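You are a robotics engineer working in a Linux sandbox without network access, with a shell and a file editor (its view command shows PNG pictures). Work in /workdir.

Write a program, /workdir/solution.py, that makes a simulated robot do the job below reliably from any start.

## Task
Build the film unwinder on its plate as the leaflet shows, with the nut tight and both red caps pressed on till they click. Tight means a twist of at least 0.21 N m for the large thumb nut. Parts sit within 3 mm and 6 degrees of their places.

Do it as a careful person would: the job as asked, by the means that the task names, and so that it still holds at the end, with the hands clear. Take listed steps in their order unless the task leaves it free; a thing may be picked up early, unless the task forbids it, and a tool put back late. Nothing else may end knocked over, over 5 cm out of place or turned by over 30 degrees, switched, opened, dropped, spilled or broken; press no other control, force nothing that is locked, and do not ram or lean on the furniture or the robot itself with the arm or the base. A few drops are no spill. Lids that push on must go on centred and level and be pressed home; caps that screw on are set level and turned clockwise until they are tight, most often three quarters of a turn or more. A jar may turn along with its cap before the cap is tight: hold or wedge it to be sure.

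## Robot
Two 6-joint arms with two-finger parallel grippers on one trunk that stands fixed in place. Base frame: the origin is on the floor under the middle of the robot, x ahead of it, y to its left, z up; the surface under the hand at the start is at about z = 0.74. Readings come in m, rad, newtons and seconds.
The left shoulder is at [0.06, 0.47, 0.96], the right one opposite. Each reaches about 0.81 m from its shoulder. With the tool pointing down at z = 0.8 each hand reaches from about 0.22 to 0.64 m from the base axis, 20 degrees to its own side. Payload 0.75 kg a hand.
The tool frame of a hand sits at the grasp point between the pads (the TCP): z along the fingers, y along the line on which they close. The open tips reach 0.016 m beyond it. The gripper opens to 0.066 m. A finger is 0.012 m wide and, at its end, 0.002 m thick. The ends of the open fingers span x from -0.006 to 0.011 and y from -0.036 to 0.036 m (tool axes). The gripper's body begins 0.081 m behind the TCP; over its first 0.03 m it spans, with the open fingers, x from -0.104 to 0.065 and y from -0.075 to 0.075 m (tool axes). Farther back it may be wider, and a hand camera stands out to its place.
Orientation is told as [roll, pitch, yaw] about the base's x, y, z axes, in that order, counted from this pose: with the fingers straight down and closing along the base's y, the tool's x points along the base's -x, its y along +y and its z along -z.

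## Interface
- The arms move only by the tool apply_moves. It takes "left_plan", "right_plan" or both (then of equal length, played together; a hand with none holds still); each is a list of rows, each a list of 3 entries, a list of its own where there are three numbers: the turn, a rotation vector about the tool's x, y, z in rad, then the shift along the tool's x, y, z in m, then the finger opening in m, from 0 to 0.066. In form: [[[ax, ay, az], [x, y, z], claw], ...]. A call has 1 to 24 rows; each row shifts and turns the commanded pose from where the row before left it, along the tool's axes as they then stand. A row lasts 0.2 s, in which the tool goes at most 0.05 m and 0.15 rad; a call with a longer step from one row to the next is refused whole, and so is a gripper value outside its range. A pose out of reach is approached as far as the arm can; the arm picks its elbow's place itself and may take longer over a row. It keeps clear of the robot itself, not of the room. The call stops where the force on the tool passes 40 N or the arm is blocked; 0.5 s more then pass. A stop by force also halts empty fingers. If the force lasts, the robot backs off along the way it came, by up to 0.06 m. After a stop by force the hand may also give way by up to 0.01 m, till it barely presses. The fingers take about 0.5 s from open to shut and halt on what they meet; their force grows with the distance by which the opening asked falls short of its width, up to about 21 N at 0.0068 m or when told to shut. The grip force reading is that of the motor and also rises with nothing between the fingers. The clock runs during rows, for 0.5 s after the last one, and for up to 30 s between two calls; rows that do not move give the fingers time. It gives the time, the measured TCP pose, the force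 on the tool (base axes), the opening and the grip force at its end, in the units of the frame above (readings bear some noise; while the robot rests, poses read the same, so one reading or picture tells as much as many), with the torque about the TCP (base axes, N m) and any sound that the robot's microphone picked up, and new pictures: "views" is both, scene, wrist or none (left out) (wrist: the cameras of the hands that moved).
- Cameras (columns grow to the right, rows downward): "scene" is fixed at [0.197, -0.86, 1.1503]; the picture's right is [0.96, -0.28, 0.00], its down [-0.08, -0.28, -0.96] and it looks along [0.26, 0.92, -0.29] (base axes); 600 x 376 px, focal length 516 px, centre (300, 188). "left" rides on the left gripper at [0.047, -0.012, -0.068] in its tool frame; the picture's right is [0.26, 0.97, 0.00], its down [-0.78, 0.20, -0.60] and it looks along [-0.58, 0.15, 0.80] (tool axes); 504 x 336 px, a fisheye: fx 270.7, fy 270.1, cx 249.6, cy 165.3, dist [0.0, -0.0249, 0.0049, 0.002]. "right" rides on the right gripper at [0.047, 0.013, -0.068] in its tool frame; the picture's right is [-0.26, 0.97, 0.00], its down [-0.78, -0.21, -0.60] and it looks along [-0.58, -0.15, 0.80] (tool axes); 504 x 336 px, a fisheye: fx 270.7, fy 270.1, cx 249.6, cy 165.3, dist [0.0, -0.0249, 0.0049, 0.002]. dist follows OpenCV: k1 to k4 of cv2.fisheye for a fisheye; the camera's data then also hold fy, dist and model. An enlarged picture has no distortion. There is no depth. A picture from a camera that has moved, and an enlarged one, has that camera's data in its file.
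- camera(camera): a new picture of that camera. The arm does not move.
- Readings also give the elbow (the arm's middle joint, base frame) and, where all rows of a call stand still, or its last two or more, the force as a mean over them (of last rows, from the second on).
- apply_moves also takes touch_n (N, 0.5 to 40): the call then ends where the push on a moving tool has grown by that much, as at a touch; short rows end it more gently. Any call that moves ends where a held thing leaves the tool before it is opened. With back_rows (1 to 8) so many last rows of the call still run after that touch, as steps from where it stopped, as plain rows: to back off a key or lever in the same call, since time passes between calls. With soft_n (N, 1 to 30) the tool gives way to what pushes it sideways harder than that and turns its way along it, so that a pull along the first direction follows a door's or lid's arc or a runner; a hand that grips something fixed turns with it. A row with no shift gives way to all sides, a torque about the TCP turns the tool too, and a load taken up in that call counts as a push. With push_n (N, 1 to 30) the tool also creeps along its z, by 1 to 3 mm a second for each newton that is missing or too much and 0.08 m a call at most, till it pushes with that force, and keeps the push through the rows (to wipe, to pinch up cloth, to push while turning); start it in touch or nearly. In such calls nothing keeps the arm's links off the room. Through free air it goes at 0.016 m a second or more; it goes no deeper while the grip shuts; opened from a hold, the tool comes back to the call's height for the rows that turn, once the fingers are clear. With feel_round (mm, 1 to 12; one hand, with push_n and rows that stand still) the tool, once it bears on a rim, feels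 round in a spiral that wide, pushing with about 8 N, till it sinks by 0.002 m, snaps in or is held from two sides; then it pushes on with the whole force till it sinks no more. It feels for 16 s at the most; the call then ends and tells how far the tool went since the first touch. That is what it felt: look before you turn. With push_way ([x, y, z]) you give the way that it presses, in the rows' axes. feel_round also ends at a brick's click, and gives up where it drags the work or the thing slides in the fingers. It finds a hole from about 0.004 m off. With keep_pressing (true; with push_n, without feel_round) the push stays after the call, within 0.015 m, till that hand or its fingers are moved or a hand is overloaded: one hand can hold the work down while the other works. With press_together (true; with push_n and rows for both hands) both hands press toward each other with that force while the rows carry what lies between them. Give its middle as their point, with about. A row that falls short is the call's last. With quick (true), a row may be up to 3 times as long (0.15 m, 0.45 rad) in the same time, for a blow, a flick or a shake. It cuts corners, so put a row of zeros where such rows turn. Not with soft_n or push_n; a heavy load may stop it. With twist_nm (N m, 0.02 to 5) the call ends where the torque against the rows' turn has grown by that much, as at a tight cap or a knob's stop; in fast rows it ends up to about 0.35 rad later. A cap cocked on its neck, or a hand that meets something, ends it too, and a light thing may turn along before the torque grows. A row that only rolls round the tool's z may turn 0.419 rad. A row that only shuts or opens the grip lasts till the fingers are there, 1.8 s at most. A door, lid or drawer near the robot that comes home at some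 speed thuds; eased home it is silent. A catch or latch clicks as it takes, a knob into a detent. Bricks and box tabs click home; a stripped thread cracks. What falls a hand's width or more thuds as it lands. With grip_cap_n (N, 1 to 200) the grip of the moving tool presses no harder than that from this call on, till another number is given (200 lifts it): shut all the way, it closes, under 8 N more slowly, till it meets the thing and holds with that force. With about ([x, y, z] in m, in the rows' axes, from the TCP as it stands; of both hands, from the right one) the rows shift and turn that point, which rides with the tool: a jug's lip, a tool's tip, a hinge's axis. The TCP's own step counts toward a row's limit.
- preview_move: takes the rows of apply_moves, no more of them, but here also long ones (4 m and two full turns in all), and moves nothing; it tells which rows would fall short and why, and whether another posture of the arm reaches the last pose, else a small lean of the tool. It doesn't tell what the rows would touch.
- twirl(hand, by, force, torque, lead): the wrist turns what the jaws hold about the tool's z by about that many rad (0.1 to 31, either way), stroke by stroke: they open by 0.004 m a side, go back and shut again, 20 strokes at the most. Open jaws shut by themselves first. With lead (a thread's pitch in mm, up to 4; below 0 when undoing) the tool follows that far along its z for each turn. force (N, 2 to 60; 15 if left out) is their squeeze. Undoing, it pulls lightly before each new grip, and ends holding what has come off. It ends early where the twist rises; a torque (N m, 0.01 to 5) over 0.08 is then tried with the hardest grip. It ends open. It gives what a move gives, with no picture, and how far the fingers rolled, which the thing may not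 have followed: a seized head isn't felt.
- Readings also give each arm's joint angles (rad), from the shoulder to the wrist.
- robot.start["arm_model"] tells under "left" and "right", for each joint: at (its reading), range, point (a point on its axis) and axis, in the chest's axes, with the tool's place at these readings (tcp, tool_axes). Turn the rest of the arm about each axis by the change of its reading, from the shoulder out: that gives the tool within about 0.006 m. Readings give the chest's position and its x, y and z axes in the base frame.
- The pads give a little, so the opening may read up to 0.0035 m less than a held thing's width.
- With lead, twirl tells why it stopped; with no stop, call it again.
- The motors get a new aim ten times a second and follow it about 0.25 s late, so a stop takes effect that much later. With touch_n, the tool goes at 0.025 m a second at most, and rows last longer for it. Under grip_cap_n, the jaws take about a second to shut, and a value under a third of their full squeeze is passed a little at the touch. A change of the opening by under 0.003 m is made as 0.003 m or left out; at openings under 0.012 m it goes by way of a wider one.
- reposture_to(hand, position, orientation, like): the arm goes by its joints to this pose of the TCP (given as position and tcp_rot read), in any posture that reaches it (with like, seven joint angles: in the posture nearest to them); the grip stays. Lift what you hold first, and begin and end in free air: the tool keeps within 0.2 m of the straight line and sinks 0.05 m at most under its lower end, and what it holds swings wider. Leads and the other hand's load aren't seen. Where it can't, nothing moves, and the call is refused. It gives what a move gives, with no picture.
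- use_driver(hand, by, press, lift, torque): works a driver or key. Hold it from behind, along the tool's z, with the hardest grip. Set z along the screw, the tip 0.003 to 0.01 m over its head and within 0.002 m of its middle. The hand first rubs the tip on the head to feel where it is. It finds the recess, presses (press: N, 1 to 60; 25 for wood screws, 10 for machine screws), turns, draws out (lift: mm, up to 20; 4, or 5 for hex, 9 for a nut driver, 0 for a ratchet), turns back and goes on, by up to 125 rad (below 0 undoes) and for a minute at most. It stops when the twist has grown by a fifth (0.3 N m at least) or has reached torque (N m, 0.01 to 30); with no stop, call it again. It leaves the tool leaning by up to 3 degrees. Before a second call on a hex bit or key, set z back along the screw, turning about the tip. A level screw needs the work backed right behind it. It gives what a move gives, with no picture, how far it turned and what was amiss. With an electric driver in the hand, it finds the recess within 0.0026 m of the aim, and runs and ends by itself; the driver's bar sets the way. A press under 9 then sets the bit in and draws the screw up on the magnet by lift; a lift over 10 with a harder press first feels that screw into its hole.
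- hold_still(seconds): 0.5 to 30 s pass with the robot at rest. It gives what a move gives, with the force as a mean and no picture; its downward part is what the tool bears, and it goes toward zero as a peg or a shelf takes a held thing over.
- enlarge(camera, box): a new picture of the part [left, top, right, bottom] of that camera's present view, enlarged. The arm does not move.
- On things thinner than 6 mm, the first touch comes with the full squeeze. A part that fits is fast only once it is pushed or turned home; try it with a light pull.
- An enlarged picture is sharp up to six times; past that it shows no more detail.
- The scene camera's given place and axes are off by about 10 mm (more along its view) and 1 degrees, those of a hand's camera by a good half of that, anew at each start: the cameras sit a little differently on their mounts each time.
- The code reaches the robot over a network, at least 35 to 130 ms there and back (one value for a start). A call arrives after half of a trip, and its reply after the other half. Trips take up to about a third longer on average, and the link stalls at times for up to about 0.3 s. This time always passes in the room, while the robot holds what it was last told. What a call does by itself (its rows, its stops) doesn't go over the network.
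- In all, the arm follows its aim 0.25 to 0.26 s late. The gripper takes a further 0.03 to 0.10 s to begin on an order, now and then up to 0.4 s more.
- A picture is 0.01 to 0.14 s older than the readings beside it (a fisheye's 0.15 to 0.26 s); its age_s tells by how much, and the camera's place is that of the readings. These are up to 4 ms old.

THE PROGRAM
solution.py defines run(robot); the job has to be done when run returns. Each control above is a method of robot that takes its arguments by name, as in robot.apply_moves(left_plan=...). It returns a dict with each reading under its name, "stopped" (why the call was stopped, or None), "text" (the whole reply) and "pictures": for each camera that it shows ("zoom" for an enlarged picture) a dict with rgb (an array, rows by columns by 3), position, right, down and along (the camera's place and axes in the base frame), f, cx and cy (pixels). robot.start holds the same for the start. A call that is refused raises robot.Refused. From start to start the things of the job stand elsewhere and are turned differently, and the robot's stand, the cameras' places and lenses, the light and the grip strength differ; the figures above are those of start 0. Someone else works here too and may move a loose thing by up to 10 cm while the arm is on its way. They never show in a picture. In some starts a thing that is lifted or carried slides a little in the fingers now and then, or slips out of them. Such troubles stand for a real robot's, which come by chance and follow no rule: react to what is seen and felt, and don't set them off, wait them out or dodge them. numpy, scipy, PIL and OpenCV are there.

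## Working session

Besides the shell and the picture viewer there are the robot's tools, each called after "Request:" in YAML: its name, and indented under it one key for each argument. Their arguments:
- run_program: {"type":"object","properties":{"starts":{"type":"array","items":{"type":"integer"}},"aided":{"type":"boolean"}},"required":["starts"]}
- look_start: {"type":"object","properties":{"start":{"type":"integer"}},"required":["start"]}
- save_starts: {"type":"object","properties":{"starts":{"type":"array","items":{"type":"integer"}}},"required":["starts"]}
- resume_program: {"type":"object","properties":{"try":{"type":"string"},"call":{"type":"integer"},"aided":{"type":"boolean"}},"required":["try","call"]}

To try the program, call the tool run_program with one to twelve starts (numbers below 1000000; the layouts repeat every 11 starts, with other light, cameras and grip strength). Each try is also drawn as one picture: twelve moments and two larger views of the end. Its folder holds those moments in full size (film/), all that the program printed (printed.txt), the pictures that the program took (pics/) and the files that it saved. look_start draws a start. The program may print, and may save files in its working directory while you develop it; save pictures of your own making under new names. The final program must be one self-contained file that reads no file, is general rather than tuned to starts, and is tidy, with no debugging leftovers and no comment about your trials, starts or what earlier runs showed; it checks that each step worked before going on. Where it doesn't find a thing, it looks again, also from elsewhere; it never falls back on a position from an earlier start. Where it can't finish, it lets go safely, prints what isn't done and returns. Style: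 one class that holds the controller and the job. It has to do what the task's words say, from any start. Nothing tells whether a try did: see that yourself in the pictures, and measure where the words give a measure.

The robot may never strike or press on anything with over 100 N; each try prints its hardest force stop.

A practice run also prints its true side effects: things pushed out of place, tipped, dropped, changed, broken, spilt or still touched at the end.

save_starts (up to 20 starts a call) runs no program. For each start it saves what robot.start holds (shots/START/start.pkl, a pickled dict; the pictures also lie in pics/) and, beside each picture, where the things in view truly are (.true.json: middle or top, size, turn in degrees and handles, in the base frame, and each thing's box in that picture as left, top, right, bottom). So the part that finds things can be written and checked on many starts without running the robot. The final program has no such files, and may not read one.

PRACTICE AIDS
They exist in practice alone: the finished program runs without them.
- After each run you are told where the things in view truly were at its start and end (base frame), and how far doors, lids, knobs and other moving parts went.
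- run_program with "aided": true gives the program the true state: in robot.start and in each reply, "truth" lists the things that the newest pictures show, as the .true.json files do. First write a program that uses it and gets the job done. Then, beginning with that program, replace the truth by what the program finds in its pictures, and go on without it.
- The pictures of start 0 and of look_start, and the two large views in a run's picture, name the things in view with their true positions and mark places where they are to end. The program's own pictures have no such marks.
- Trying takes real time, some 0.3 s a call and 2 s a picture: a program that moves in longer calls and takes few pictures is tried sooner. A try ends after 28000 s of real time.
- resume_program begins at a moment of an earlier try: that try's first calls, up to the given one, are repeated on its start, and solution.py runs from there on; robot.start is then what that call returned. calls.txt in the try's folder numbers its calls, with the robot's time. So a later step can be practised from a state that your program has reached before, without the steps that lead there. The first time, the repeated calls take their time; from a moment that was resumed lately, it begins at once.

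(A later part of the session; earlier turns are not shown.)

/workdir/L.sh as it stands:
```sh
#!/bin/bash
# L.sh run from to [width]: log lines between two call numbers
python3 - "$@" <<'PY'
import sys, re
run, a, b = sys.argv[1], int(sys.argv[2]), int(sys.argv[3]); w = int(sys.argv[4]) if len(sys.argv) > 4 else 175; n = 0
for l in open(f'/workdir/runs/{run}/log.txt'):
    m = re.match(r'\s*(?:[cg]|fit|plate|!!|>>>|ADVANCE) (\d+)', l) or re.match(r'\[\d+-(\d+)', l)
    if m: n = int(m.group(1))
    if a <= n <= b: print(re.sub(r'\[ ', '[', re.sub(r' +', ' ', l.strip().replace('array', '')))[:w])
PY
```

Request:
run_program:
  starts: [28,29,30,31,32,33,34,35,36,37,38]

```text
start 28: the program ran to its end; ended at 891 s after 760 calls; force stops 0; side effects: none; picture: runs/024_start28/film.png
truly, at the start (base frame, m): brake washer middle [0.445, -0.154, 0.744], turned -165.0 degrees; roll hub middle [0.335, -0.287, 0.756], turned 96.0 degrees; guard film roll middle [0.314, 0.02, 0.755], turned -119.0 degrees; clamp disc middle [0.333, -0.137, 0.747], turned 108.0 degrees; black guide roller middle [0.562, 0.002, 0.762], turned 99.0 degrees; white guide roller middle [0.442, -0.335, 0.762], turned 60.0 degrees; large thumb nut middle [0.649, -0.236, 0.747], turned 131.0 degrees; red end cap middle [0.434, -0.232, 0.747], turned -77.0 degrees; red end cap middle [0.62, -0.18, 0.747], turned 100.0 degrees; yellow lead middle [0.376, 0.129, 0.743]; yellow plug middle [0.501, 0.107, 0.746], turned 90.0 degrees; blue lead middle [0.376, 0.217, 0.743]; yellow plug middle [0.501, 0.151, 0.746], turned 90.0 degrees; blue plug middle [0.501, 0.195, 0.746], turned 90.0 degrees; blue plug middle [0.501, 0.239, 0.746], turned 90.0 degrees; red lead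 middle [0.376, 0.305, 0.743]
truly, at the end (base frame, m): brake washer middle [0.53, -0.12, 0.752], turned -139.0 degrees; roll hub middle [0.531, -0.12, 0.772], turned -157.0 degrees; guard film roll middle [0.531, -0.119, 0.774], turned -163.0 degrees; clamp disc middle [0.53, -0.12, 0.796], turned 91.0 degrees; black guide roller middle [0.497, -0.216, 0.77], turned 22.0 degrees; white guide roller middle [0.563, -0.217, 0.77], turned 68.0 degrees; large thumb nut middle [0.53, -0.12, 0.81], turned 138.0 degrees; red end cap middle [0.563, -0.217, 0.801], turned -85.0 degrees; red end cap middle [0.497, -0.217, 0.801], turned 99.0 degrees; red lead middle [0.376, 0.305, 0.743]; blue lead middle [0.376, 0.217, 0.743]; red tape gun middle [0.459, -0.471, 0.769], turned 10.0 degrees; white plug middle [0.501, 0.371, 0.746], turned 90.0 degrees; yellow lead middle [0.376, 0.129, 0.743]; blue plug middle [0.501, 0.239, 0.746], turned 90.0 degrees; blue plug middle [0.501, 0.195, 0.746], turned 90.0 degrees
truly, parts that move: brown carton left bottom flap turns from 90 (shut) to 0 (open) degrees: 0 at the start, 0 to 0 on the way, 0 at the end; brown carton left wall turns from 90 (shut) to 0 (open) degrees: 2 at the start, 2 to 2 on the way, 2 at the end; brown carton front bottom flap turns from 90 (shut) to 0 (open) degrees: 0 at the start, 0 to 0 on the way, 0 at the end; brown carton left top flap turns from 90 (shut) to 0 (open) degrees: 0 at the start, 0 to 0 on the way, 0 at the end
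110 Mishap: the roll hub is not where it was seen
195 Mishap: the film roll sits badly in the fingers
757 The film unwinder is built.

start 29: the program ran to its end; ended at 735 s after 574 calls; force stops 0; side effects: none; picture: runs/024_start29/film.png
truly, at the start (base frame, m): brake washer middle [0.555, 0.226, 0.744], turned 171.0 degrees; roll hub middle [0.322, -0.11, 0.756], turned 178.0 degrees; guard film roll middle [0.339, 0.222, 0.755], turned -103.0 degrees; clamp disc middle [0.365, 0.028, 0.747], turned -82.0 degrees; black guide roller middle [0.464, 0.167, 0.762], turned -61.0 degrees; white guide roller middle [0.563, -0.122, 0.762], turned 123.0 degrees; large thumb nut middle [0.624, 0.106, 0.747], turned -106.0 degrees; red end cap middle [0.404, -0.065, 0.747], turned -33.0 degrees; red end cap middle [0.479, -0.116, 0.747], turned -99.0 degrees; red tape gun middle [0.459, -0.271, 0.769], turned 10.0 degrees; yellow lead middle [0.376, 0.329, 0.743]; yellow plug middle [0.501, 0.307, 0.746], turned 90.0 degrees; blue lead middle [0.376, 0.417, 0.743]; yellow plug middle [0.501, 0.351, 0.746], turned 90.0 degrees; blue plug middle [0.501, 0.395, 0.746], turned 90.0 degrees
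truly, at the end (base frame, m): brake washer middle [0.53, 0.08, 0.752], turned 153.0 degrees; roll hub middle [0.53, 0.079, 0.772], turned -157.0 degrees; guard film roll middle [0.53, 0.079, 0.774], turned -53.0 degrees; clamp disc middle [0.531, 0.08, 0.796], turned -74.0 degrees; black guide roller middle [0.464, 0.167, 0.762], turned -61.0 degrees; white guide roller middle [0.563, -0.016, 0.77], turned 166.0 degrees; large thumb nut middle [0.53, 0.08, 0.81], turned -147.0 degrees; red end cap middle [0.404, -0.065, 0.747], turned -33.0 degrees; red end cap middle [0.479, -0.116, 0.747], turned -99.0 degrees; brown carton left bottom flap middle [0.33, -0.435, 0.748], turned to 0.0 degrees (shut 90.0, open 0.0); yellow lead middle [0.376, 0.329, 0.743]; brown carton front bottom flap middle [0.326, -0.465, 0.742], turned to 0.0 degrees (shut 90.0, open 0.0); blue lead middle [0.376, 0.417, 0.743]; brown carton left wall middle [0.405, -0.435, 0.748], turned to 2.0 degrees (shut 90.0, open 0.0); brown carton middle [0.405, -0.465, 0.742], turned -90.0 degrees; red lead middle [0.376, 0.505, 0.743]
truly, parts that move: brown carton left bottom flap turns from 90 (shut) to 0 (open) degrees: 0 at the start, 0 to 0 on the way, 0 at the end; brown carton left wall turns from 90 (shut) to 0 (open) degrees: 2 at the start, 2 to 2 on the way, 2 at the end; brown carton front bottom flap turns from 90 (shut) to 0 (open) degrees: 0 at the start, 0 to 0 on the way, 0 at the end; brown carton left top flap turns from 90 (shut) to 0 (open) degrees: 0 at the start, 0 to 0 on the way, 0 at the end; brown carton back bottom flap turns from 90 (shut) to 0 (open) degrees: 0 at the start, 0 to 0 on the way, 0 at the end
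543 Mishap: the left hand met something
547 Mishap: the left hand met something
551 Mishap: the left hand met something
555 Mishap: the left hand met something
559 Mishap: the left hand met something
563 Mishap: the left hand met something
567 Mishap: the left hand met something
571 Mishap: the left hand met something
571 Giving up: the left hand met something. Not fitted: black roller, red cap, red cap.

start 30: the program ran to its end; ended at 437 s after 395 calls; force stops 0; side effects: none; picture: runs/024_start30/film.png
truly, at the start (base frame, m): brake washer middle [0.44, -0.259, 0.744], turned -57.0 degrees; roll hub middle [0.333, -0.249, 0.756], turned 10.0 degrees; guard film roll middle [0.315, 0.036, 0.755], turned -89.0 degrees; clamp disc middle [0.279, -0.119, 0.747], turned -4.0 degrees; black guide roller middle [0.578, -0.254, 0.762], turned -31.0 degrees; white guide roller middle [0.52, 0.031, 0.762], turned -19.0 degrees; large thumb nut middle [0.614, -0.179, 0.747], turned 96.0 degrees; red end cap middle [0.603, 0.061, 0.747], turned -168.0 degrees; red end cap middle [0.597, -0.088, 0.747], turned 30.0 degrees; yellow lead middle [0.326, 0.179, 0.743]; yellow plug middle [0.451, 0.157, 0.746], turned 90.0 degrees; yellow plug middle [0.451, 0.201, 0.746], turned 90.0 degrees; red tape gun middle [0.409, -0.421, 0.769], turned 10.0 degrees; blue plug middle [0.451, 0.245, 0.746], turned 90.0 degrees; blue lead middle [0.326, 0.267, 0.743]; blue plug middle [0.451, 0.289, 0.746], turned 90.0 degrees
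truly, at the end (base frame, m): brake washer middle [0.48, -0.069, 0.752], turned -40.0 degrees; roll hub middle [0.48, -0.07, 0.772], turned 18.0 degrees; guard film roll middle [0.48, -0.069, 0.774], turned -108.0 degrees; clamp disc middle [0.48, -0.07, 0.796], turned -21.0 degrees; black guide roller middle [0.578, -0.254, 0.762], turned -31.0 degrees; white guide roller middle [0.52, 0.031, 0.762], turned -19.0 degrees; large thumb nut middle [0.614, -0.179, 0.747], turned 96.0 degrees; red end cap middle [0.603, 0.061, 0.747], turned -168.0 degrees; red end cap middle [0.597, -0.088, 0.747], turned 30.0 degrees; red lead middle [0.326, 0.355, 0.743]; blue lead middle [0.326, 0.267, 0.743]; red tape gun middle [0.409, -0.421, 0.769], turned 10.0 degrees; yellow lead middle [0.326, 0.179, 0.743]; red plug middle [0.451, 0.333, 0.746], turned 90.0 degrees; red plug middle [0.451, 0.377, 0.746], turned 90.0 degrees; blue plug middle [0.451, 0.289, 0.746], turned 90.0 degrees
truly, parts that move: brown carton left bottom flap turns from 90 (shut) to 0 (open) degrees: 0 at the start, 0 to 0 on the way, 0 at the end; brown carton left top flap turns from 90 (shut) to 0 (open) degrees: 0 at the start, 0 to 0 on the way, 0 at the end; brown carton left wall turns from 90 (shut) to 0 (open) degrees: 2 at the start, 2 to 2 on the way, 2 at the end; brown carton front bottom flap turns from 90 (shut) to 0 (open) degrees: 0 at the start, 0 to 0 on the way, 0 at the end
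252 Mishap: the thumb nut is not where it was seen
272 Mishap: the thumb nut is not where it was seen
292 Mishap: the thumb nut is not where it was seen
312 Mishap: the thumb nut is not where it was seen
332 Mishap: the thumb nut is not where it was seen
352 Mishap: the thumb nut is not where it was seen
372 Mishap: the thumb nut is not where it was seen
392 Mishap: the thumb nut is not where it was seen
392 Giving up: the thumb nut is not where it was seen. Not fitted: thumb nut, white roller, black roller, red cap, red cap.

start 31: the program ran to its end; ended at 370 s after 380 calls; force stops 1, the hardest at 40 N; side effects: none; picture: runs/024_start31/film.png
truly, at the start (base frame, m): brake washer middle [0.424, 0.032, 0.744], turned -34.0 degrees; roll hub middle [0.324, -0.214, 0.756], turned -90.0 degrees; guard film roll middle [0.327, 0.106, 0.755], turned -92.0 degrees; clamp disc middle [0.361, -0.072, 0.747], turned 7.0 degrees; black guide roller middle [0.486, 0.09, 0.762], turned 97.0 degrees; white guide roller middle [0.473, -0.221, 0.762], turned 107.0 degrees; large thumb nut middle [0.52, 0.16, 0.747], turned 76.0 degrees; red end cap middle [0.437, 0.128, 0.747], turned 168.0 degrees; red end cap middle [0.554, -0.215, 0.747], turned 167.0 degrees; yellow lead middle [0.376, 0.229, 0.743]; yellow plug middle [0.501, 0.207, 0.746], turned 90.0 degrees; blue lead middle [0.376, 0.317, 0.743]; yellow plug middle [0.501, 0.251, 0.746], turned 90.0 degrees; blue plug middle [0.501, 0.295, 0.746], turned 90.0 degrees; blue plug middle [0.501, 0.339, 0.746], turned 90.0 degrees; red lead middle [0.376, 0.405, 0.743]
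truly, at the end (base frame, m): brake washer middle [0.531, -0.02, 0.752], turned -94.0 degrees; roll hub middle [0.53, -0.02, 0.772], turned -12.0 degrees; guard film roll middle [0.531, -0.021, 0.774], turned -114.0 degrees; clamp disc middle [0.531, -0.02, 0.796], turned -62.0 degrees; black guide roller middle [0.486, 0.09, 0.762], turned 97.0 degrees; white guide roller middle [0.473, -0.221, 0.762], turned 107.0 degrees; large thumb nut middle [0.52, 0.16, 0.747], turned 76.0 degrees; red end cap middle [0.437, 0.128, 0.747], turned 168.0 degrees; red end cap middle [0.554, -0.215, 0.747], turned 167.0 degrees; blue lead middle [0.376, 0.317, 0.743]; red lead middle [0.376, 0.405, 0.743]; yellow lead middle [0.376, 0.229, 0.743]; red tape gun middle [0.459, -0.371, 0.769], turned 10.0 degrees; brown carton left bottom flap middle [0.33, -0.535, 0.748], turned to 0.0 degrees (shut 90.0, open 0.0); brown carton front bottom flap middle [0.326, -0.565, 0.742], turned to 0.0 degrees (shut 90.0, open 0.0); brown carton left wall middle [0.405, -0.535, 0.748], turned to 2.0 degrees (shut 90.0, open 0.0)
truly, parts that move: brown carton left bottom flap turns from 90 (shut) to 0 (open) degrees: 0 at the start, 0 to 0 on the way, 0 at the end; brown carton front bottom flap turns from 90 (shut) to 0 (open) degrees: 0 at the start, 0 to 0 on the way, 0 at the end; brown carton left wall turns from 90 (shut) to 0 (open) degrees: 2 at the start, 2 to 2 on the way, 2 at the end
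55 Mishap: the brake washer is not where it was seen
294 Mishap: the fingers met something at the thumb nut
305 Mishap: the left arm stopped: stopped in row 1 (left hand): the force on the tool passed its limit at 40 N (the readings are from after the stop); the commanded pose is now the measured one
316 Mishap: the fingers met something at the thumb nut
329 Mishap: the fingers met something at the thumb nut
341 Mishap: the fingers met something at the thumb nut
353 Mishap: the fingers met something at the thumb nut
364 Mishap: the fingers met something at the thumb nut
377 Mishap: the fingers met something at the thumb nut
377 Giving up: the fingers met something at the thumb nut. Not fitted: thumb nut, white roller, black roller, red cap, red cap.

start 32: the program ran to its end; ended at 984 s after 885 calls; force stops 0; side effects: none; picture: runs/024_start32/film.png
truly, at the start (base frame, m): brake washer middle [0.648, -0.139, 0.744], turned 5.0 degrees; roll hub middle [0.372, -0.259, 0.756], turned -97.0 degrees; guard film roll middle [0.306, 0.059, 0.755], turned 111.0 degrees; clamp disc middle [0.41, -0.114, 0.747], turned -60.0 degrees; black guide roller middle [0.505, -0.245, 0.762], turned -79.0 degrees; white guide roller middle [0.272, -0.209, 0.762], turned -142.0 degrees; large thumb nut middle [0.469, 0.017, 0.747], turned -141.0 degrees; red end cap middle [0.421, 0.081, 0.747], turned 132.0 degrees; red end cap middle [0.319, -0.09, 0.747], turned -132.0 degrees; yellow lead middle [0.376, 0.179, 0.743]; yellow plug middle [0.501, 0.157, 0.746], turned 90.0 degrees; blue lead middle [0.376, 0.267, 0.743]; yellow plug middle [0.501, 0.201, 0.746], turned 90.0 degrees; blue plug middle [0.501, 0.245, 0.746], turned 90.0 degrees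; blue plug middle [0.501, 0.289, 0.746], turned 90.0 degrees; red lead middle [0.376, 0.355, 0.743]
truly, at the end (base frame, m): roll hub middle [0.53, -0.07, 0.772], turned -4.0 degrees; guard film roll middle [0.531, -0.069, 0.774], turned 81.0 degrees; clamp disc middle [0.53, -0.069, 0.796], turned -60.0 degrees; black guide roller middle [0.497, -0.167, 0.77], turned -71.0 degrees; white guide roller middle [0.564, -0.166, 0.77], turned -160.0 degrees; large thumb nut middle [0.53, -0.07, 0.81], turned -152.0 degrees; red end cap middle [0.563, -0.167, 0.801], turned 106.0 degrees; red end cap middle [0.497, -0.167, 0.801], turned -151.0 degrees; red lead middle [0.376, 0.355, 0.743]; blue lead middle [0.376, 0.267, 0.743]; red tape gun middle [0.459, -0.421, 0.769], turned 10.0 degrees; yellow lead middle [0.376, 0.179, 0.743]; red plug middle [0.501, 0.377, 0.746], turned 90.0 degrees; brown carton left bottom flap middle [0.33, -0.585, 0.748], turned to 0.0 degrees (shut 90.0, open 0.0); red plug middle [0.501, 0.333, 0.746], turned 90.0 degrees; white plug middle [0.501, 0.421, 0.746], turned 90.0 degrees
truly, parts that move: brown carton left wall turns from 90 (shut) to 0 (open) degrees: 2 at the start, 2 to 2 on the way, 2 at the end; brown carton left bottom flap turns from 90 (shut) to 0 (open) degrees: 0 at the start, 0 to 0 on the way, 0 at the end; brown carton left top flap turns from 90 (shut) to 0 (open) degrees: 0 at the start, 0 to 0 on the way, 0 at the end
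183 Mishap: the right arm stopped: stopped in row 4 (right hand): the held thing left the tool; the commanded pose is now the measured one
336 Mishap: the film roll does not go on
452 Mishap: the clamp disc is not seen on its post
882 The film unwinder is built.

start 33: the program ran to its end; ended at 813 s after 704 calls; force stops 0; side effects: none; picture: runs/024_start33/film.png
truly, at the start (base frame, m): brake washer middle [0.625, -0.157, 0.744], turned 161.0 degrees; roll hub middle [0.28, -0.224, 0.756], turned -105.0 degrees; guard film roll middle [0.322, 0.089, 0.755], turned -88.0 degrees; clamp disc middle [0.248, -0.064, 0.747], turned -46.0 degrees; black guide roller middle [0.474, -0.236, 0.762], turned -136.0 degrees; white guide roller middle [0.625, -0.224, 0.762], turned -103.0 degrees; large thumb nut middle [0.367, -0.096, 0.747], turned 87.0 degrees; red end cap middle [0.524, -0.284, 0.747], turned -118.0 degrees; red end cap middle [0.606, -0.048, 0.747], turned -148.0 degrees; red tape gun middle [0.409, -0.421, 0.769], turned 10.0 degrees; yellow lead middle [0.326, 0.179, 0.743]; brown carton left top flap middle [0.43, -0.585, 0.748], turned to 0.0 degrees (shut 90.0, open 0.0); brown carton left wall middle [0.355, -0.585, 0.748], turned to 2.0 degrees (shut 90.0, open 0.0); black box middle [0.54, -0.57, 0.757], turned -93.0 degrees; yellow plug middle [0.451, 0.157, 0.746], turned 90.0 degrees; blue lead middle [0.326, 0.267, 0.743]
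truly, at the end (base frame, m): roll hub middle [0.48, -0.07, 0.772], turned -115.0 degrees; guard film roll middle [0.48, -0.071, 0.774], turned -116.0 degrees; clamp disc middle [0.48, -0.07, 0.796], turned -72.0 degrees; black guide roller middle [0.447, -0.167, 0.77], turned -128.0 degrees; white guide roller middle [0.514, -0.167, 0.77], turned -95.0 degrees; large thumb nut middle [0.48, -0.07, 0.81], turned 76.0 degrees; red end cap middle [0.513, -0.167, 0.801], turned -101.0 degrees; red end cap middle [0.447, -0.167, 0.801], turned 118.0 degrees; red lead middle [0.326, 0.355, 0.743]; blue lead middle [0.326, 0.267, 0.743]; red tape gun middle [0.409, -0.421, 0.769], turned 10.0 degrees; yellow lead middle [0.326, 0.179, 0.743]; red plug middle [0.451, 0.377, 0.746], turned 90.0 degrees; red plug middle [0.451, 0.333, 0.746], turned 90.0 degrees; white plug middle [0.451, 0.421, 0.746], turned 90.0 degrees; blue plug middle [0.451, 0.289, 0.746], turned 90.0 degrees
truly, parts that move: brown carton left top flap turns from 90 (shut) to 0 (open) degrees: 0 at the start, 0 to 0 on the way, 0 at the end; brown carton left wall turns from 90 (shut) to 0 (open) degrees: 2 at the start, 2 to 2 on the way, 2 at the end; brown carton left bottom flap turns from 90 (shut) to 0 (open) degrees: 0 at the start, 0 to 0 on the way, 0 at the end
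274 Mishap: the right arm stopped: stopped in row 4 (right hand): the held thing left the tool; the commanded pose is now the measured one
701 The film unwinder is built.

start 34: the program ran to its end; ended at 462 s after 443 calls; force stops 0; side effects: none; picture: runs/024_start34/film.png
truly, at the start (base frame, m): brake washer middle [0.605, 0.219, 0.744], turned 96.0 degrees; roll hub middle [0.314, -0.094, 0.756], turned -85.0 degrees; guard film roll middle [0.386, 0.209, 0.755], turned 17.0 degrees; clamp disc middle [0.326, 0.041, 0.747], turned 85.0 degrees; black guide roller middle [0.515, -0.081, 0.762], turned -125.0 degrees; white guide roller middle [0.587, -0.134, 0.762], turned 42.0 degrees; large thumb nut middle [0.412, 0.06, 0.747], turned -45.0 degrees; red end cap middle [0.63, 0.087, 0.747], turned -104.0 degrees; red end cap middle [0.441, -0.051, 0.747], turned -60.0 degrees; yellow lead middle [0.376, 0.329, 0.743]; red tape gun middle [0.459, -0.271, 0.769], turned 10.0 degrees; yellow plug middle [0.501, 0.307, 0.746], turned 90.0 degrees; blue lead middle [0.376, 0.417, 0.743]; yellow plug middle [0.501, 0.351, 0.746], turned 90.0 degrees; blue plug middle [0.501, 0.395, 0.746], turned 90.0 degrees; blue plug middle [0.501, 0.439, 0.746], turned 90.0 degrees
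truly, at the end (base frame, m): brake washer middle [0.53, 0.08, 0.752], turned 79.0 degrees; roll hub middle [0.53, 0.08, 0.772], turned -60.0 degrees; guard film roll middle [0.531, 0.08, 0.774], turned 53.0 degrees; clamp disc middle [0.53, 0.08, 0.796], turned 102.0 degrees; black guide roller middle [0.515, -0.081, 0.762], turned -125.0 degrees; white guide roller middle [0.587, -0.134, 0.762], turned 42.0 degrees; large thumb nut middle [0.35, -0.037, 0.747], turned -54.0 degrees; red end cap middle [0.63, 0.087, 0.747], turned -104.0 degrees; red end cap middle [0.441, -0.051, 0.747], turned -60.0 degrees; brown carton left bottom flap middle [0.33, -0.435, 0.748], turned to 0.0 degrees (shut 90.0, open 0.0); yellow lead middle [0.376, 0.329, 0.743]; brown carton front bottom flap middle [0.326, -0.465, 0.742], turned to 0.0 degrees (shut 90.0, open 0.0); blue lead middle [0.376, 0.417, 0.743]; brown carton left wall middle [0.405, -0.435, 0.748], turned to 2.0 degrees (shut 90.0, open 0.0); red lead middle [0.376, 0.505, 0.743]; red tape gun middle [0.459, -0.271, 0.769], turned 10.0 degrees
truly, parts that move: brown carton left bottom flap turns from 90 (shut) to 0 (open) degrees: 0 at the start, 0 to 0 on the way, 0 at the end; brown carton left wall turns from 90 (shut) to 0 (open) degrees: 2 at the start, 2 to 2 on the way, 2 at the end; brown carton front bottom flap turns from 90 (shut) to 0 (open) degrees: 0 at the start, 0 to 0 on the way, 0 at the end; brown carton left top flap turns from 90 (shut) to 0 (open) degrees: 0 at the start, 0 to 0 on the way, 0 at the end; brown carton back bottom flap turns from 90 (shut) to 0 (open) degrees: 0 at the start, 0 to 0 on the way, 0 at the end; brown carton front top flap turns from 90 (shut) to 0 (open)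 degrees: 0 at the start, 0 to 0 on the way, 0 at the end
277 Mishap: the thumb nut sits badly in the fingers
296 Mishap: the thumb nut is not where it was seen
320 Mishap: the thumb nut is not where it was seen
344 Mishap: the thumb nut is not where it was seen
368 Mishap: the thumb nut is not where it was seen
392 Mishap: the thumb nut is not where it was seen
416 Mishap: the thumb nut is not where it was seen
440 Mishap: the thumb nut is not where it was seen
440 Giving up: the thumb nut is not where it was seen. Not fitted: thumb nut, white roller, black roller, red cap, red cap.

start 35: the program ran to its end; ended at 801 s after 681 calls; force stops 0; side effects: none; picture: runs/024_start35/film.png
truly, at the start (base frame, m): brake washer middle [0.302, -0.053, 0.744], turned 84.0 degrees; roll hub middle [0.318, -0.261, 0.756], turned -88.0 degrees; guard film roll middle [0.334, 0.071, 0.755], turned -61.0 degrees; clamp disc middle [0.507, 0.069, 0.747], turned -151.0 degrees; black guide roller middle [0.344, -0.154, 0.762], turned -97.0 degrees; white guide roller middle [0.369, -0.097, 0.762], turned -70.0 degrees; large thumb nut middle [0.514, -0.272, 0.747], turned 14.0 degrees; red end cap middle [0.616, -0.184, 0.747], turned 154.0 degrees; red end cap middle [0.587, -0.117, 0.747], turned 85.0 degrees; yellow lead middle [0.326, 0.179, 0.743]; yellow plug middle [0.451, 0.157, 0.746], turned 90.0 degrees; yellow plug middle [0.451, 0.201, 0.746], turned 90.0 degrees; red tape gun middle [0.409, -0.421, 0.769], turned 10.0 degrees; blue lead middle [0.326, 0.267, 0.743]; blue plug middle [0.451, 0.245, 0.746], turned 90.0 degrees; blue plug middle [0.451, 0.289, 0.746], turned 90.0 degrees
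truly, at the end (base frame, m): brake washer middle [0.48, -0.069, 0.752], turned 55.0 degrees; roll hub middle [0.48, -0.07, 0.772], turned -79.0 degrees; guard film roll middle [0.48, -0.069, 0.774], turned -87.0 degrees; clamp disc middle [0.48, -0.07, 0.796], turned 148.0 degrees; black guide roller middle [0.447, -0.167, 0.77], turned -114.0 degrees; white guide roller middle [0.513, -0.167, 0.77], turned -87.0 degrees; large thumb nut middle [0.48, -0.07, 0.81], turned 22.0 degrees; red end cap middle [0.447, -0.167, 0.801], turned 170.0 degrees; red end cap middle [0.513, -0.167, 0.801], turned 82.0 degrees; red lead middle [0.326, 0.355, 0.743]; blue lead middle [0.326, 0.267, 0.743]; red tape gun middle [0.409, -0.421, 0.769], turned 10.0 degrees; yellow lead middle [0.326, 0.179, 0.743]; red plug middle [0.451, 0.377, 0.746], turned 90.0 degrees; red plug middle [0.451, 0.333, 0.746], turned 90.0 degrees; white plug middle [0.451, 0.421, 0.746], turned 90.0 degrees
truly, parts that move: brown carton left bottom flap turns from 90 (shut) to 0 (open) degrees: 0 at the start, 0 to 0 on the way, 0 at the end; brown carton left wall turns from 90 (shut) to 0 (open) degrees: 2 at the start, 2 to 2 on the way, 2 at the end
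678 The film unwinder is built.

start 36: the program ran to its end; ended at 852 s after 752 calls; force stops 0; side effects: none; picture: runs/024_start36/film.png
truly, at the start (base frame, m): brake washer middle [0.608, -0.058, 0.744], turned 115.0 degrees; roll hub middle [0.324, -0.2, 0.756], turned -88.0 degrees; guard film roll middle [0.321, 0.085, 0.755], turned -180.0 degrees; clamp disc middle [0.291, -0.048, 0.747], turned 150.0 degrees; black guide roller middle [0.466, -0.212, 0.762], turned -1.0 degrees; white guide roller middle [0.605, -0.289, 0.762], turned 0.0 degrees; large thumb nut middle [0.592, -0.167, 0.747], turned -163.0 degrees; red end cap middle [0.551, 0.15, 0.747], turned 108.0 degrees; red end cap middle [0.507, 0.142, 0.747], turned 76.0 degrees; yellow plug middle [0.451, 0.207, 0.746], turned 90.0 degrees; yellow lead middle [0.326, 0.229, 0.743]; yellow plug middle [0.451, 0.251, 0.746], turned 90.0 degrees; blue plug middle [0.451, 0.295, 0.746], turned 90.0 degrees; blue lead middle [0.326, 0.317, 0.743]; blue plug middle [0.451, 0.339, 0.746], turned 90.0 degrees; red plug middle [0.451, 0.383, 0.746], turned 90.0 degrees
truly, at the end (base frame, m): roll hub middle [0.48, -0.02, 0.772], turned -156.0 degrees; guard film roll middle [0.48, -0.02, 0.774], turned 161.0 degrees; clamp disc middle [0.48, -0.02, 0.796], turned 132.0 degrees; black guide roller middle [0.447, -0.118, 0.77], turned 7.0 degrees; white guide roller middle [0.513, -0.117, 0.77], turned 18.0 degrees; large thumb nut middle [0.48, -0.02, 0.81], turned -165.0 degrees; red end cap middle [0.447, -0.117, 0.801], turned 21.0 degrees; red end cap middle [0.513, -0.117, 0.801], turned 5.0 degrees; blue lead middle [0.326, 0.317, 0.743]; red lead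 middle [0.326, 0.405, 0.743]; red tape gun middle [0.409, -0.371, 0.769], turned 10.0 degrees; yellow lead middle [0.326, 0.229, 0.743]; brown carton left bottom flap middle [0.28, -0.535, 0.748], turned to 0.0 degrees (shut 90.0, open 0.0); blue plug middle [0.451, 0.339, 0.746], turned 90.0 degrees; red plug middle [0.451, 0.383, 0.746], turned 90.0 degrees; blue plug middle [0.451, 0.295, 0.746], turned 90.0 degrees
truly, parts that move: brown carton left bottom flap turns from 90 (shut) to 0 (open) degrees: 0 at the start, 0 to 0 on the way, 0 at the end; brown carton left wall turns from 90 (shut) to 0 (open) degrees: 2 at the start, 2 to 2 on the way, 2 at the end; brown carton left top flap turns from 90 (shut) to 0 (open) degrees: 0 at the start, 0 to 0 on the way, 0 at the end; brown carton front bottom flap turns from 90 (shut) to 0 (open) degrees: 0 at the start, 0 to 0 on the way, 0 at the end
749 The film unwinder is built.

start 37: the program ran to its end; ended at 814 s after 695 calls; force stops 1, the hardest at 40 N; side effects: none; picture: runs/024_start37/film.png
truly, at the start (base frame, m): brake washer middle [0.214, -0.134, 0.744], turned -169.0 degrees; roll hub middle [0.311, -0.288, 0.756], turned -145.0 degrees; guard film roll middle [0.315, 0.017, 0.755], turned -127.0 degrees; clamp disc middle [0.318, -0.136, 0.747], turned -34.0 degrees; black guide roller middle [0.594, -0.138, 0.762], turned 55.0 degrees; white guide roller middle [0.431, -0.008, 0.762], turned -2.0 degrees; large thumb nut middle [0.601, -0.224, 0.747], turned -117.0 degrees; red end cap middle [0.556, -0.323, 0.747], turned -91.0 degrees; red end cap middle [0.595, -0.346, 0.747], turned 45.0 degrees; yellow lead middle [0.326, 0.129, 0.743]; yellow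 plug middle [0.451, 0.107, 0.746], turned 90.0 degrees; yellow plug middle [0.451, 0.151, 0.746], turned 90.0 degrees; blue plug middle [0.451, 0.195, 0.746], turned 90.0 degrees; blue lead middle [0.326, 0.217, 0.743]; blue plug middle [0.451, 0.239, 0.746], turned 90.0 degrees; red plug middle [0.451, 0.283, 0.746], turned 90.0 degrees
truly, at the end (base frame, m): brake washer middle [0.481, -0.12, 0.752], turned -57.0 degrees; roll hub middle [0.48, -0.12, 0.772], turned -137.0 degrees; guard film roll middle [0.48, -0.119, 0.774], turned -153.0 degrees; clamp disc middle [0.48, -0.12, 0.796], turned -42.0 degrees; black guide roller middle [0.447, -0.217, 0.77], turned 105.0 degrees; white guide roller middle [0.514, -0.217, 0.77], turned -28.0 degrees; large thumb nut middle [0.48, -0.12, 0.81], turned -83.0 degrees; red end cap middle [0.447, -0.217, 0.801], turned -31.0 degrees; red end cap middle [0.513, -0.217, 0.801], turned 89.0 degrees; red lead middle [0.326, 0.305, 0.743]; blue lead middle [0.326, 0.217, 0.743]; red tape gun middle [0.409, -0.471, 0.769], turned 10.0 degrees; white plug middle [0.451, 0.371, 0.746], turned 90.0 degrees; red plug middle [0.451, 0.327, 0.746], turned 90.0 degrees; red plug middle [0.451, 0.283, 0.746], turned 90.0 degrees; blue plug middle [0.451, 0.239, 0.746], turned 90.0 degrees
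441 Mishap: the right arm stopped: stopped in row 2 (right hand): the force on the tool passed its limit at 40 N (the readings are from after the stop); the commanded pose is now the measured one
692 The film unwinder is built.

start 38: the program ran to its end; ended at 734 s after 667 calls; force stops 0; side effects: none; picture: runs/024_start38/film.png
truly, at the start (base frame, m): brake washer middle [0.537, 0.033, 0.744], turned -77.0 degrees; roll hub middle [0.281, -0.255, 0.756], turned 80.0 degrees; guard film roll middle [0.323, 0.079, 0.755], turned -94.0 degrees; clamp disc middle [0.278, -0.118, 0.747], turned -156.0 degrees; black guide roller middle [0.321, -0.008, 0.762], turned 78.0 degrees; white guide roller middle [0.484, -0.299, 0.762], turned 29.0 degrees; large thumb nut middle [0.583, -0.062, 0.747], turned -56.0 degrees; red end cap middle [0.394, -0.083, 0.747], turned 139.0 degrees; red end cap middle [0.409, -0.269, 0.747], turned -51.0 degrees; yellow lead middle [0.326, 0.179, 0.743]; yellow plug middle [0.451, 0.157, 0.746], turned 90.0 degrees; yellow plug middle [0.451, 0.201, 0.746], turned 90.0 degrees; blue lead middle [0.326, 0.267, 0.743]; blue plug middle [0.451, 0.245, 0.746], turned 90.0 degrees; blue plug middle [0.451, 0.289, 0.746], turned 90.0 degrees; red plug middle [0.451, 0.333, 0.746], turned 90.0 degrees
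truly, at the end (base frame, m): brake washer middle [0.481, -0.07, 0.752], turned -52.0 degrees; roll hub middle [0.479, -0.07, 0.772], turned 79.0 degrees; guard film roll middle [0.479, -0.07, 0.774], turned -103.0 degrees; clamp disc middle [0.479, -0.07, 0.796], turned 178.0 degrees; black guide roller middle [0.447, -0.168, 0.77], turned 52.0 degrees; white guide roller middle [0.513, -0.167, 0.77], turned 38.0 degrees; large thumb nut middle [0.48, -0.07, 0.81], turned -54.0 degrees; red end cap middle [0.513, -0.167, 0.801], turned 148.0 degrees; red end cap middle [0.447, -0.167, 0.801], turned -43.0 degrees; red lead middle [0.326, 0.355, 0.743]; blue lead middle [0.326, 0.267, 0.743]; red tape gun middle [0.409, -0.421, 0.769], turned 10.0 degrees; yellow lead middle [0.326, 0.179, 0.743]; red plug middle [0.451, 0.333, 0.746], turned 90.0 degrees; red plug middle [0.451, 0.377, 0.746], turned 90.0 degrees; blue plug middle [0.451, 0.289, 0.746], turned 90.0 degrees
truly, parts that move: brown carton left bottom flap turns from 90 (shut) to 0 (open) degrees: 0 at the start, 0 to 0 on the way, 0 at the end; brown carton left wall turns from 90 (shut) to 0 (open) degrees: 2 at the start, 2 to 2 on the way, 2 at the end; brown carton left top flap turns from 90 (shut) to 0 (open) degrees: 0 at the start, 0 to 0 on the way, 0 at the end
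664 The film unwinder is built.
```

```bash
cd /workdir
./L.sh 024_start29 534 548 200; echo ------; ./L.sh 024_start30 244 254 200
```

```text
[524-534 t=682] lower False [-1.3 -0.4 -4.3 -4.4 2.4 -1.8]
[509-534 t=682] work_down True ('white roller', ([34.2, -61.4, 0.3]))
[502-534 t=682] thread_on
[534-535 t=684] let_go
g 536 r to [565.2 -19.6 824.5] miss [1.5 -0.4 3.3 11.7 -3.8 -4.3] lead [-0.1 -36.6 1.2 0.6 -3.1 -4.1] q3 0.94 F [0.5 -0.8 -5. ] edges [-31.6 15.1]
fit 538 white roller share 0.81 n 116 moved [1.1 0.8 0.3 5. -2.2 0. ] tilt [-2.2 -5. ]
fit 538 white roller share 0.81 n 116 moved [1.1 0.8 0.3 4.4 -2.3 0. ] tilt [-2.3 -4.4]
fit 538 white roller share 0.81 n 116 moved [1.1 0.8 0.3 5. -2.2 0. ] tilt [-2.2 -5. ]
fit 538 white roller share 0.81 n 116 moved [1.1 0.8 0.3 4.4 -2.3 0. ] tilt [-2.3 -4.4]
fit 538 white roller share 0.81 n 117 moved [1.1 0.8 -6.7 5. -2.2 0. ] tilt [-2.2 -5. ]
fit 538 white roller share 0.34 n 49 moved [1. 0.7 -3.5 -24.6 59.3 -0.1] tilt [59.2 24.5]
fit 538 white roller share 0.23 n 33 moved [1. 0.7 -2.6 -18.4 33.6 -0.1] tilt [33.6 18.4]
fit 538 white roller share 0.24 n 35 moved [1.3 0.8 -2.6 -15.6 28.7 -0. ] tilt [28.6 15.6]
fit 538 white roller share 0.28 n 40 moved [1.1 0.8 3.4 -6.7 21.5 -0.1] tilt [21.5 6.7]
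fit 538 white roller share 0.17 n 24 moved [2. 1. -5.7 -8.7 11.5 0. ] tilt [11.5 8.7]
fit 538 white roller share 0.28 n 40 moved [1.1 0.7 -3.5 -3.8 14.3 0.1] tilt [14.3 3.8]
fit 538 white roller share 0.24 n 35 moved [1. 0.8 -1.2 -15.9 43.7 0.1] tilt [43.7 15.9]
fit 538 white roller share 0.20 n 22 moved [-1. -0.7 0.6 80.3 20.8 -0.1] tilt [20.7 -80.2]
fit 538 white roller share 0.27 n 34 moved [1.1 0.7 -0.6 7.4 -24.1 -0.1] tilt [-24.1 -7.4]
fit 538 white roller share 0.53 n 27 moved [1.5 0.9 1.4 -3.1 31.1 -0.1] tilt [31.1 3.1]
fit 538 white roller share 0.25 n 16 moved [0.7 0.5 -2.3 2.5 -13.3 -0.1] tilt [-13.3 -2.5]
fit 538 white roller share 0.51 n 26 moved [0.2 0.2 -3.7 0.8 -32.2 0.2] tilt [-32.2 -0.8]
fit 538 white roller share 0.15 n 7 moved [0.3 0. -0.8 -15.3 -0.7 0. ] tilt [-0.7 15.3]
[536-538 t=687] inspect True ('white roller', ([34.1, -61.2, 0.3]))
ADVANCE 538 white roller
ADVANCE 538 black roller
[538-538 t=687] plan ('black roller', {'hand': 'left', 'lean': 0.45, 'side': 0, 'cost': 0.97, 'taking': -0.15, 'leaving': -0.9, 'stop': None})
g 539 r to [564.1 -18.8 930. ] miss [1.1 -0.8 6.9 0.7 -4.7 -1.6] lead [-1.3 -36.3 -6. -2.6 6.3 -3.6] q3 0.79 F [-0.2 -0.7 -4.8] edges [-31.6 15.1]
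g 540 r to [270. -350. 1000.] miss [1. 0. -6.6 -24.2 28.3 -1.7] lead [-1.7 1. -2.2 -9.9 14.3 3.5] q3 2.15 F [6.6 3.6 1.7] edges [-31.6 15.1]
g 541 l to [686.4 342.5 870. ] miss [-1.4 2.2 -8.3 4.6 9.4 3.3] lead [-2.9 -0.3 -2.2 -15.2 -2.1 5.9] q3 0.96 F [-16.9 1.9 -1.2] edges [-59.2 -5.5]
g 542 l to [686.4 342.5 831.3] miss [-3.4 1.7 -11.7 6.7 13.6 0.1] lead [-3.4 4.6 23. -14.9 -19.4 7.6] q3 1.00 F [-4.7 1.8 9.3] edges [-59.2 -5.5]
c 543 ask [-2.8 1.4 -14.3] got [0.5 0.1 -0.1] at [157.5 297.2 77.7] F [-3.7 -0.3 22.1] lead [-3.6 24.7 25.5 -17.9 -18.3 -0.3] w 38.4
>>> 543 Mishap: the left hand met something
g 544 l to [690.1 341. 890. ] miss [-0.4 -0. -6.1 3.3 12.3 1. ] lead [-3.1 -46. -1.9 -7.6 0.7 -3.4] q3 0.96 F [-0.8 -0.1 -5.4] edges [-59.2 -5.5]
[543-544 t=699] recover
ADVANCE 544 black roller
[544-544 t=699] plan ('black roller', {'hand': 'left', 'lean': 0.45, 'side': 0, 'cost': 0.97, 'taking': -0.15, 'leaving': -0.9, 'stop': None})
g 545 l to [686.4 342.5 870. ] miss [-1.3 1.4 -8.6 4.8 11.4 1.6] lead [-4. 5.4 11.4 -14.7 -8.3 -1.7] q3 0.97 F [2.7 -0.4 3.9] edges [-59.2 -1.7]
g 546 l to [686.4 342.5 831.3] miss [-0.8 1.6 -11.8 6.4 6.7 -0.2] lead [-4.9 14.9 18.3 -15.9 -23.7 4.6] q3 1.01 F [-3.8 0.3 11.8] edges [-59.2 -1.7]
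c 547 ask [-0.7 1.3 -14.3] got [0.8 -0.1 -0.3] at [155.3 297.2 77.5] F [-12.9 0.1 25.8] lead [-8.6 37.1 18.6 -7.3 -29.8 -17.7] w 38.4
>>> 547 Mishap: the left hand met something
g 548 l to [687.9 340.8 890. ] miss [0.9 -0.6 -5.5 4.5 6.9 4.4] lead [-1.5 -43.7 -6.7 -10.4 -1.7 -4. ] q3 0.97 F [6.3 -0.6 -3.9] edges [-59.2 -1.7]
[547-548 t=703] recover
ADVANCE 548 black roller
[548-548 t=703] plan ('black roller', {'hand': 'left', 'lean': 0.45, 'side': 0, 'cost': 0.97, 'taking': -0.15, 'leaving': -0.9, 'stop': None})
------
g 244 r to [486.1 -71.7 839. ] miss [1.6 1.2 6.9 6.6 -7.5 -1.3] lead [2.1 -45.1 -3.1 0.9 7.4 1.8] q3 0.84 F [0. 1. -4.7] edges [-40.4 -2.1]
fit 246 clamp disc share 0.77 n 75 moved [-0.2 -0.4 -0.5 2. -2.1 0. ] tilt [-2.1 -2. ]
fit 246 clamp disc share 0.77 n 75 moved [-0.2 -0.4 -0.5 2.1 -2. 0. ] tilt [-2. -2.1]
fit 246 clamp disc share 0.77 n 75 moved [-0.2 -0.4 -0.5 2. -2.1 0. ] tilt [-2.1 -2. ]
fit 246 clamp disc share 0.77 n 75 moved [-0.2 -0.4 -0.5 2.1 -2. 0. ] tilt [-2. -2.1]
fit 246 clamp disc share 0.76 n 74 moved [-0.2 -0.4 -7.5 2.1 -1.9 -0. ] tilt [-1.9 -2.1]
fit 246 clamp disc share 0.36 n 43 moved [-0.3 -0.4 -5.3 12.1 -18.3 -0. ] tilt [-18.3 -12.1]
fit 246 clamp disc share 0.19 n 23 moved [-1.2 -0.5 -0.3 -6.6 13.3 -0. ] tilt [13.3 6.6]
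fit 246 clamp disc share 0.14 n 17 moved [-1.4 -0.4 2.5 -32.3 -34.5 -0.3] tilt [-34.5 32.3]
fit 246 clamp disc share 0.14 n 17 moved [-1.3 -1.1 1. 5.3 -17.6 -0. ] tilt [-17.6 -5.3]
fit 246 clamp disc share 0.13 n 15 moved [-0.7 -1. 3.9 5.1 -9.5 0. ] tilt [-9.5 -5.1]
[244-246 t=248] inspect True ('clamp disc', ([-0.2, 34.6, 40.5]))
ADVANCE 246 clamp disc
ADVANCE 246 thumb nut
[246-246 t=248] plan ('thumb nut', {'hand': 'right', 'lean': 0.3, 'side': 0, 'cost': 1.17, 'taking': 0.3, 'leaving': 1.2, 'stop': None})
g 247 r to [484.7 -72.9 870. ] miss [-1.2 -1. 2.3 2. -0.9 -0.5] lead [2.1 -53.6 12.8 1.8 -0.6 2.3] q3 0.76 F [1.6 1.7 -4.9] edges [-45. -2.1]
g 248 r to [620.3 -182.5 870. ] miss [3.7 -2.7 3.4 -0.9 -13.6 -6.4] lead [-2.1 -5.3 9.9 -10.6 -10.9 11. ] q3 0.78 F [-14.5 -8.4 0.8] edges [-45. -3.2]
g 249 r to [620.3 -182.5 801.2] miss [-0.1 -0.7 -1.8 -1.4 1.9 2.6] lead [-3.2 -1. 19.4 -9.2 -12.5 3.9] q3 0.86 F [2. 1.1 3.2] edges [-45. -2.4]
c 250 ask [-0.1 -0.6 -6.3] got [-0.3 -1.9 -9.5] at [139.4 -74.6 30.5] F [3.1 2. 2.3] lead [-1.7 -5.5 17.6 -8.6 -9.4 -1.1] w 45.8
[249-250 t=253] settle True [0.1 1.1 -0.3 1.8 -2.4 2.2]
fit 252 thumb nut share 0.44 n 32 moved [-3.1 -0.8 0.3 -2.4 1.1 -0. ] tilt [1.1 2.4]
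fit 252 thumb nut share 0.42 n 30 moved [-2.9 -0.8 0.2 -1. -1.6 -0. ] tilt [-1.6 1. ]
fit 252 thumb nut share 0.42 n 30 moved [-1. -0.8 0.2 -1.4 -0.9 -0. ] tilt [-0.9 1.4]
fit 252 thumb nut share 0.42 n 30 moved [-0.9 -0.8 0.2 -0.8 -1.5 0. ] tilt [-1.5 0.8]
>>> 252 Mishap: the thumb nut is not where it was seen
g 253 r to [620.4 -184.1 890. ] miss [1. 0.7 4.1 1.9 -6.8 -1.2] lead [-0.6 -47.2 -2.8 -4.3 4.5 1.8] q3 0.74 F [0.2 1.4 -4.6] edges [-45.8 -3.5]
[252-253 t=256] recover
ADVANCE 253 thumb nut
g 254 r to [619.4 -184.8 930. ] miss [-0.2 0.4 -1.8 -0.4 2. 0.2] lead [-0. -1.5 -1. -3.9 2.7 2.3] q3 0.60 F [-15.9 -8.1 -2.5] edges [-45.8 -3.5]
```

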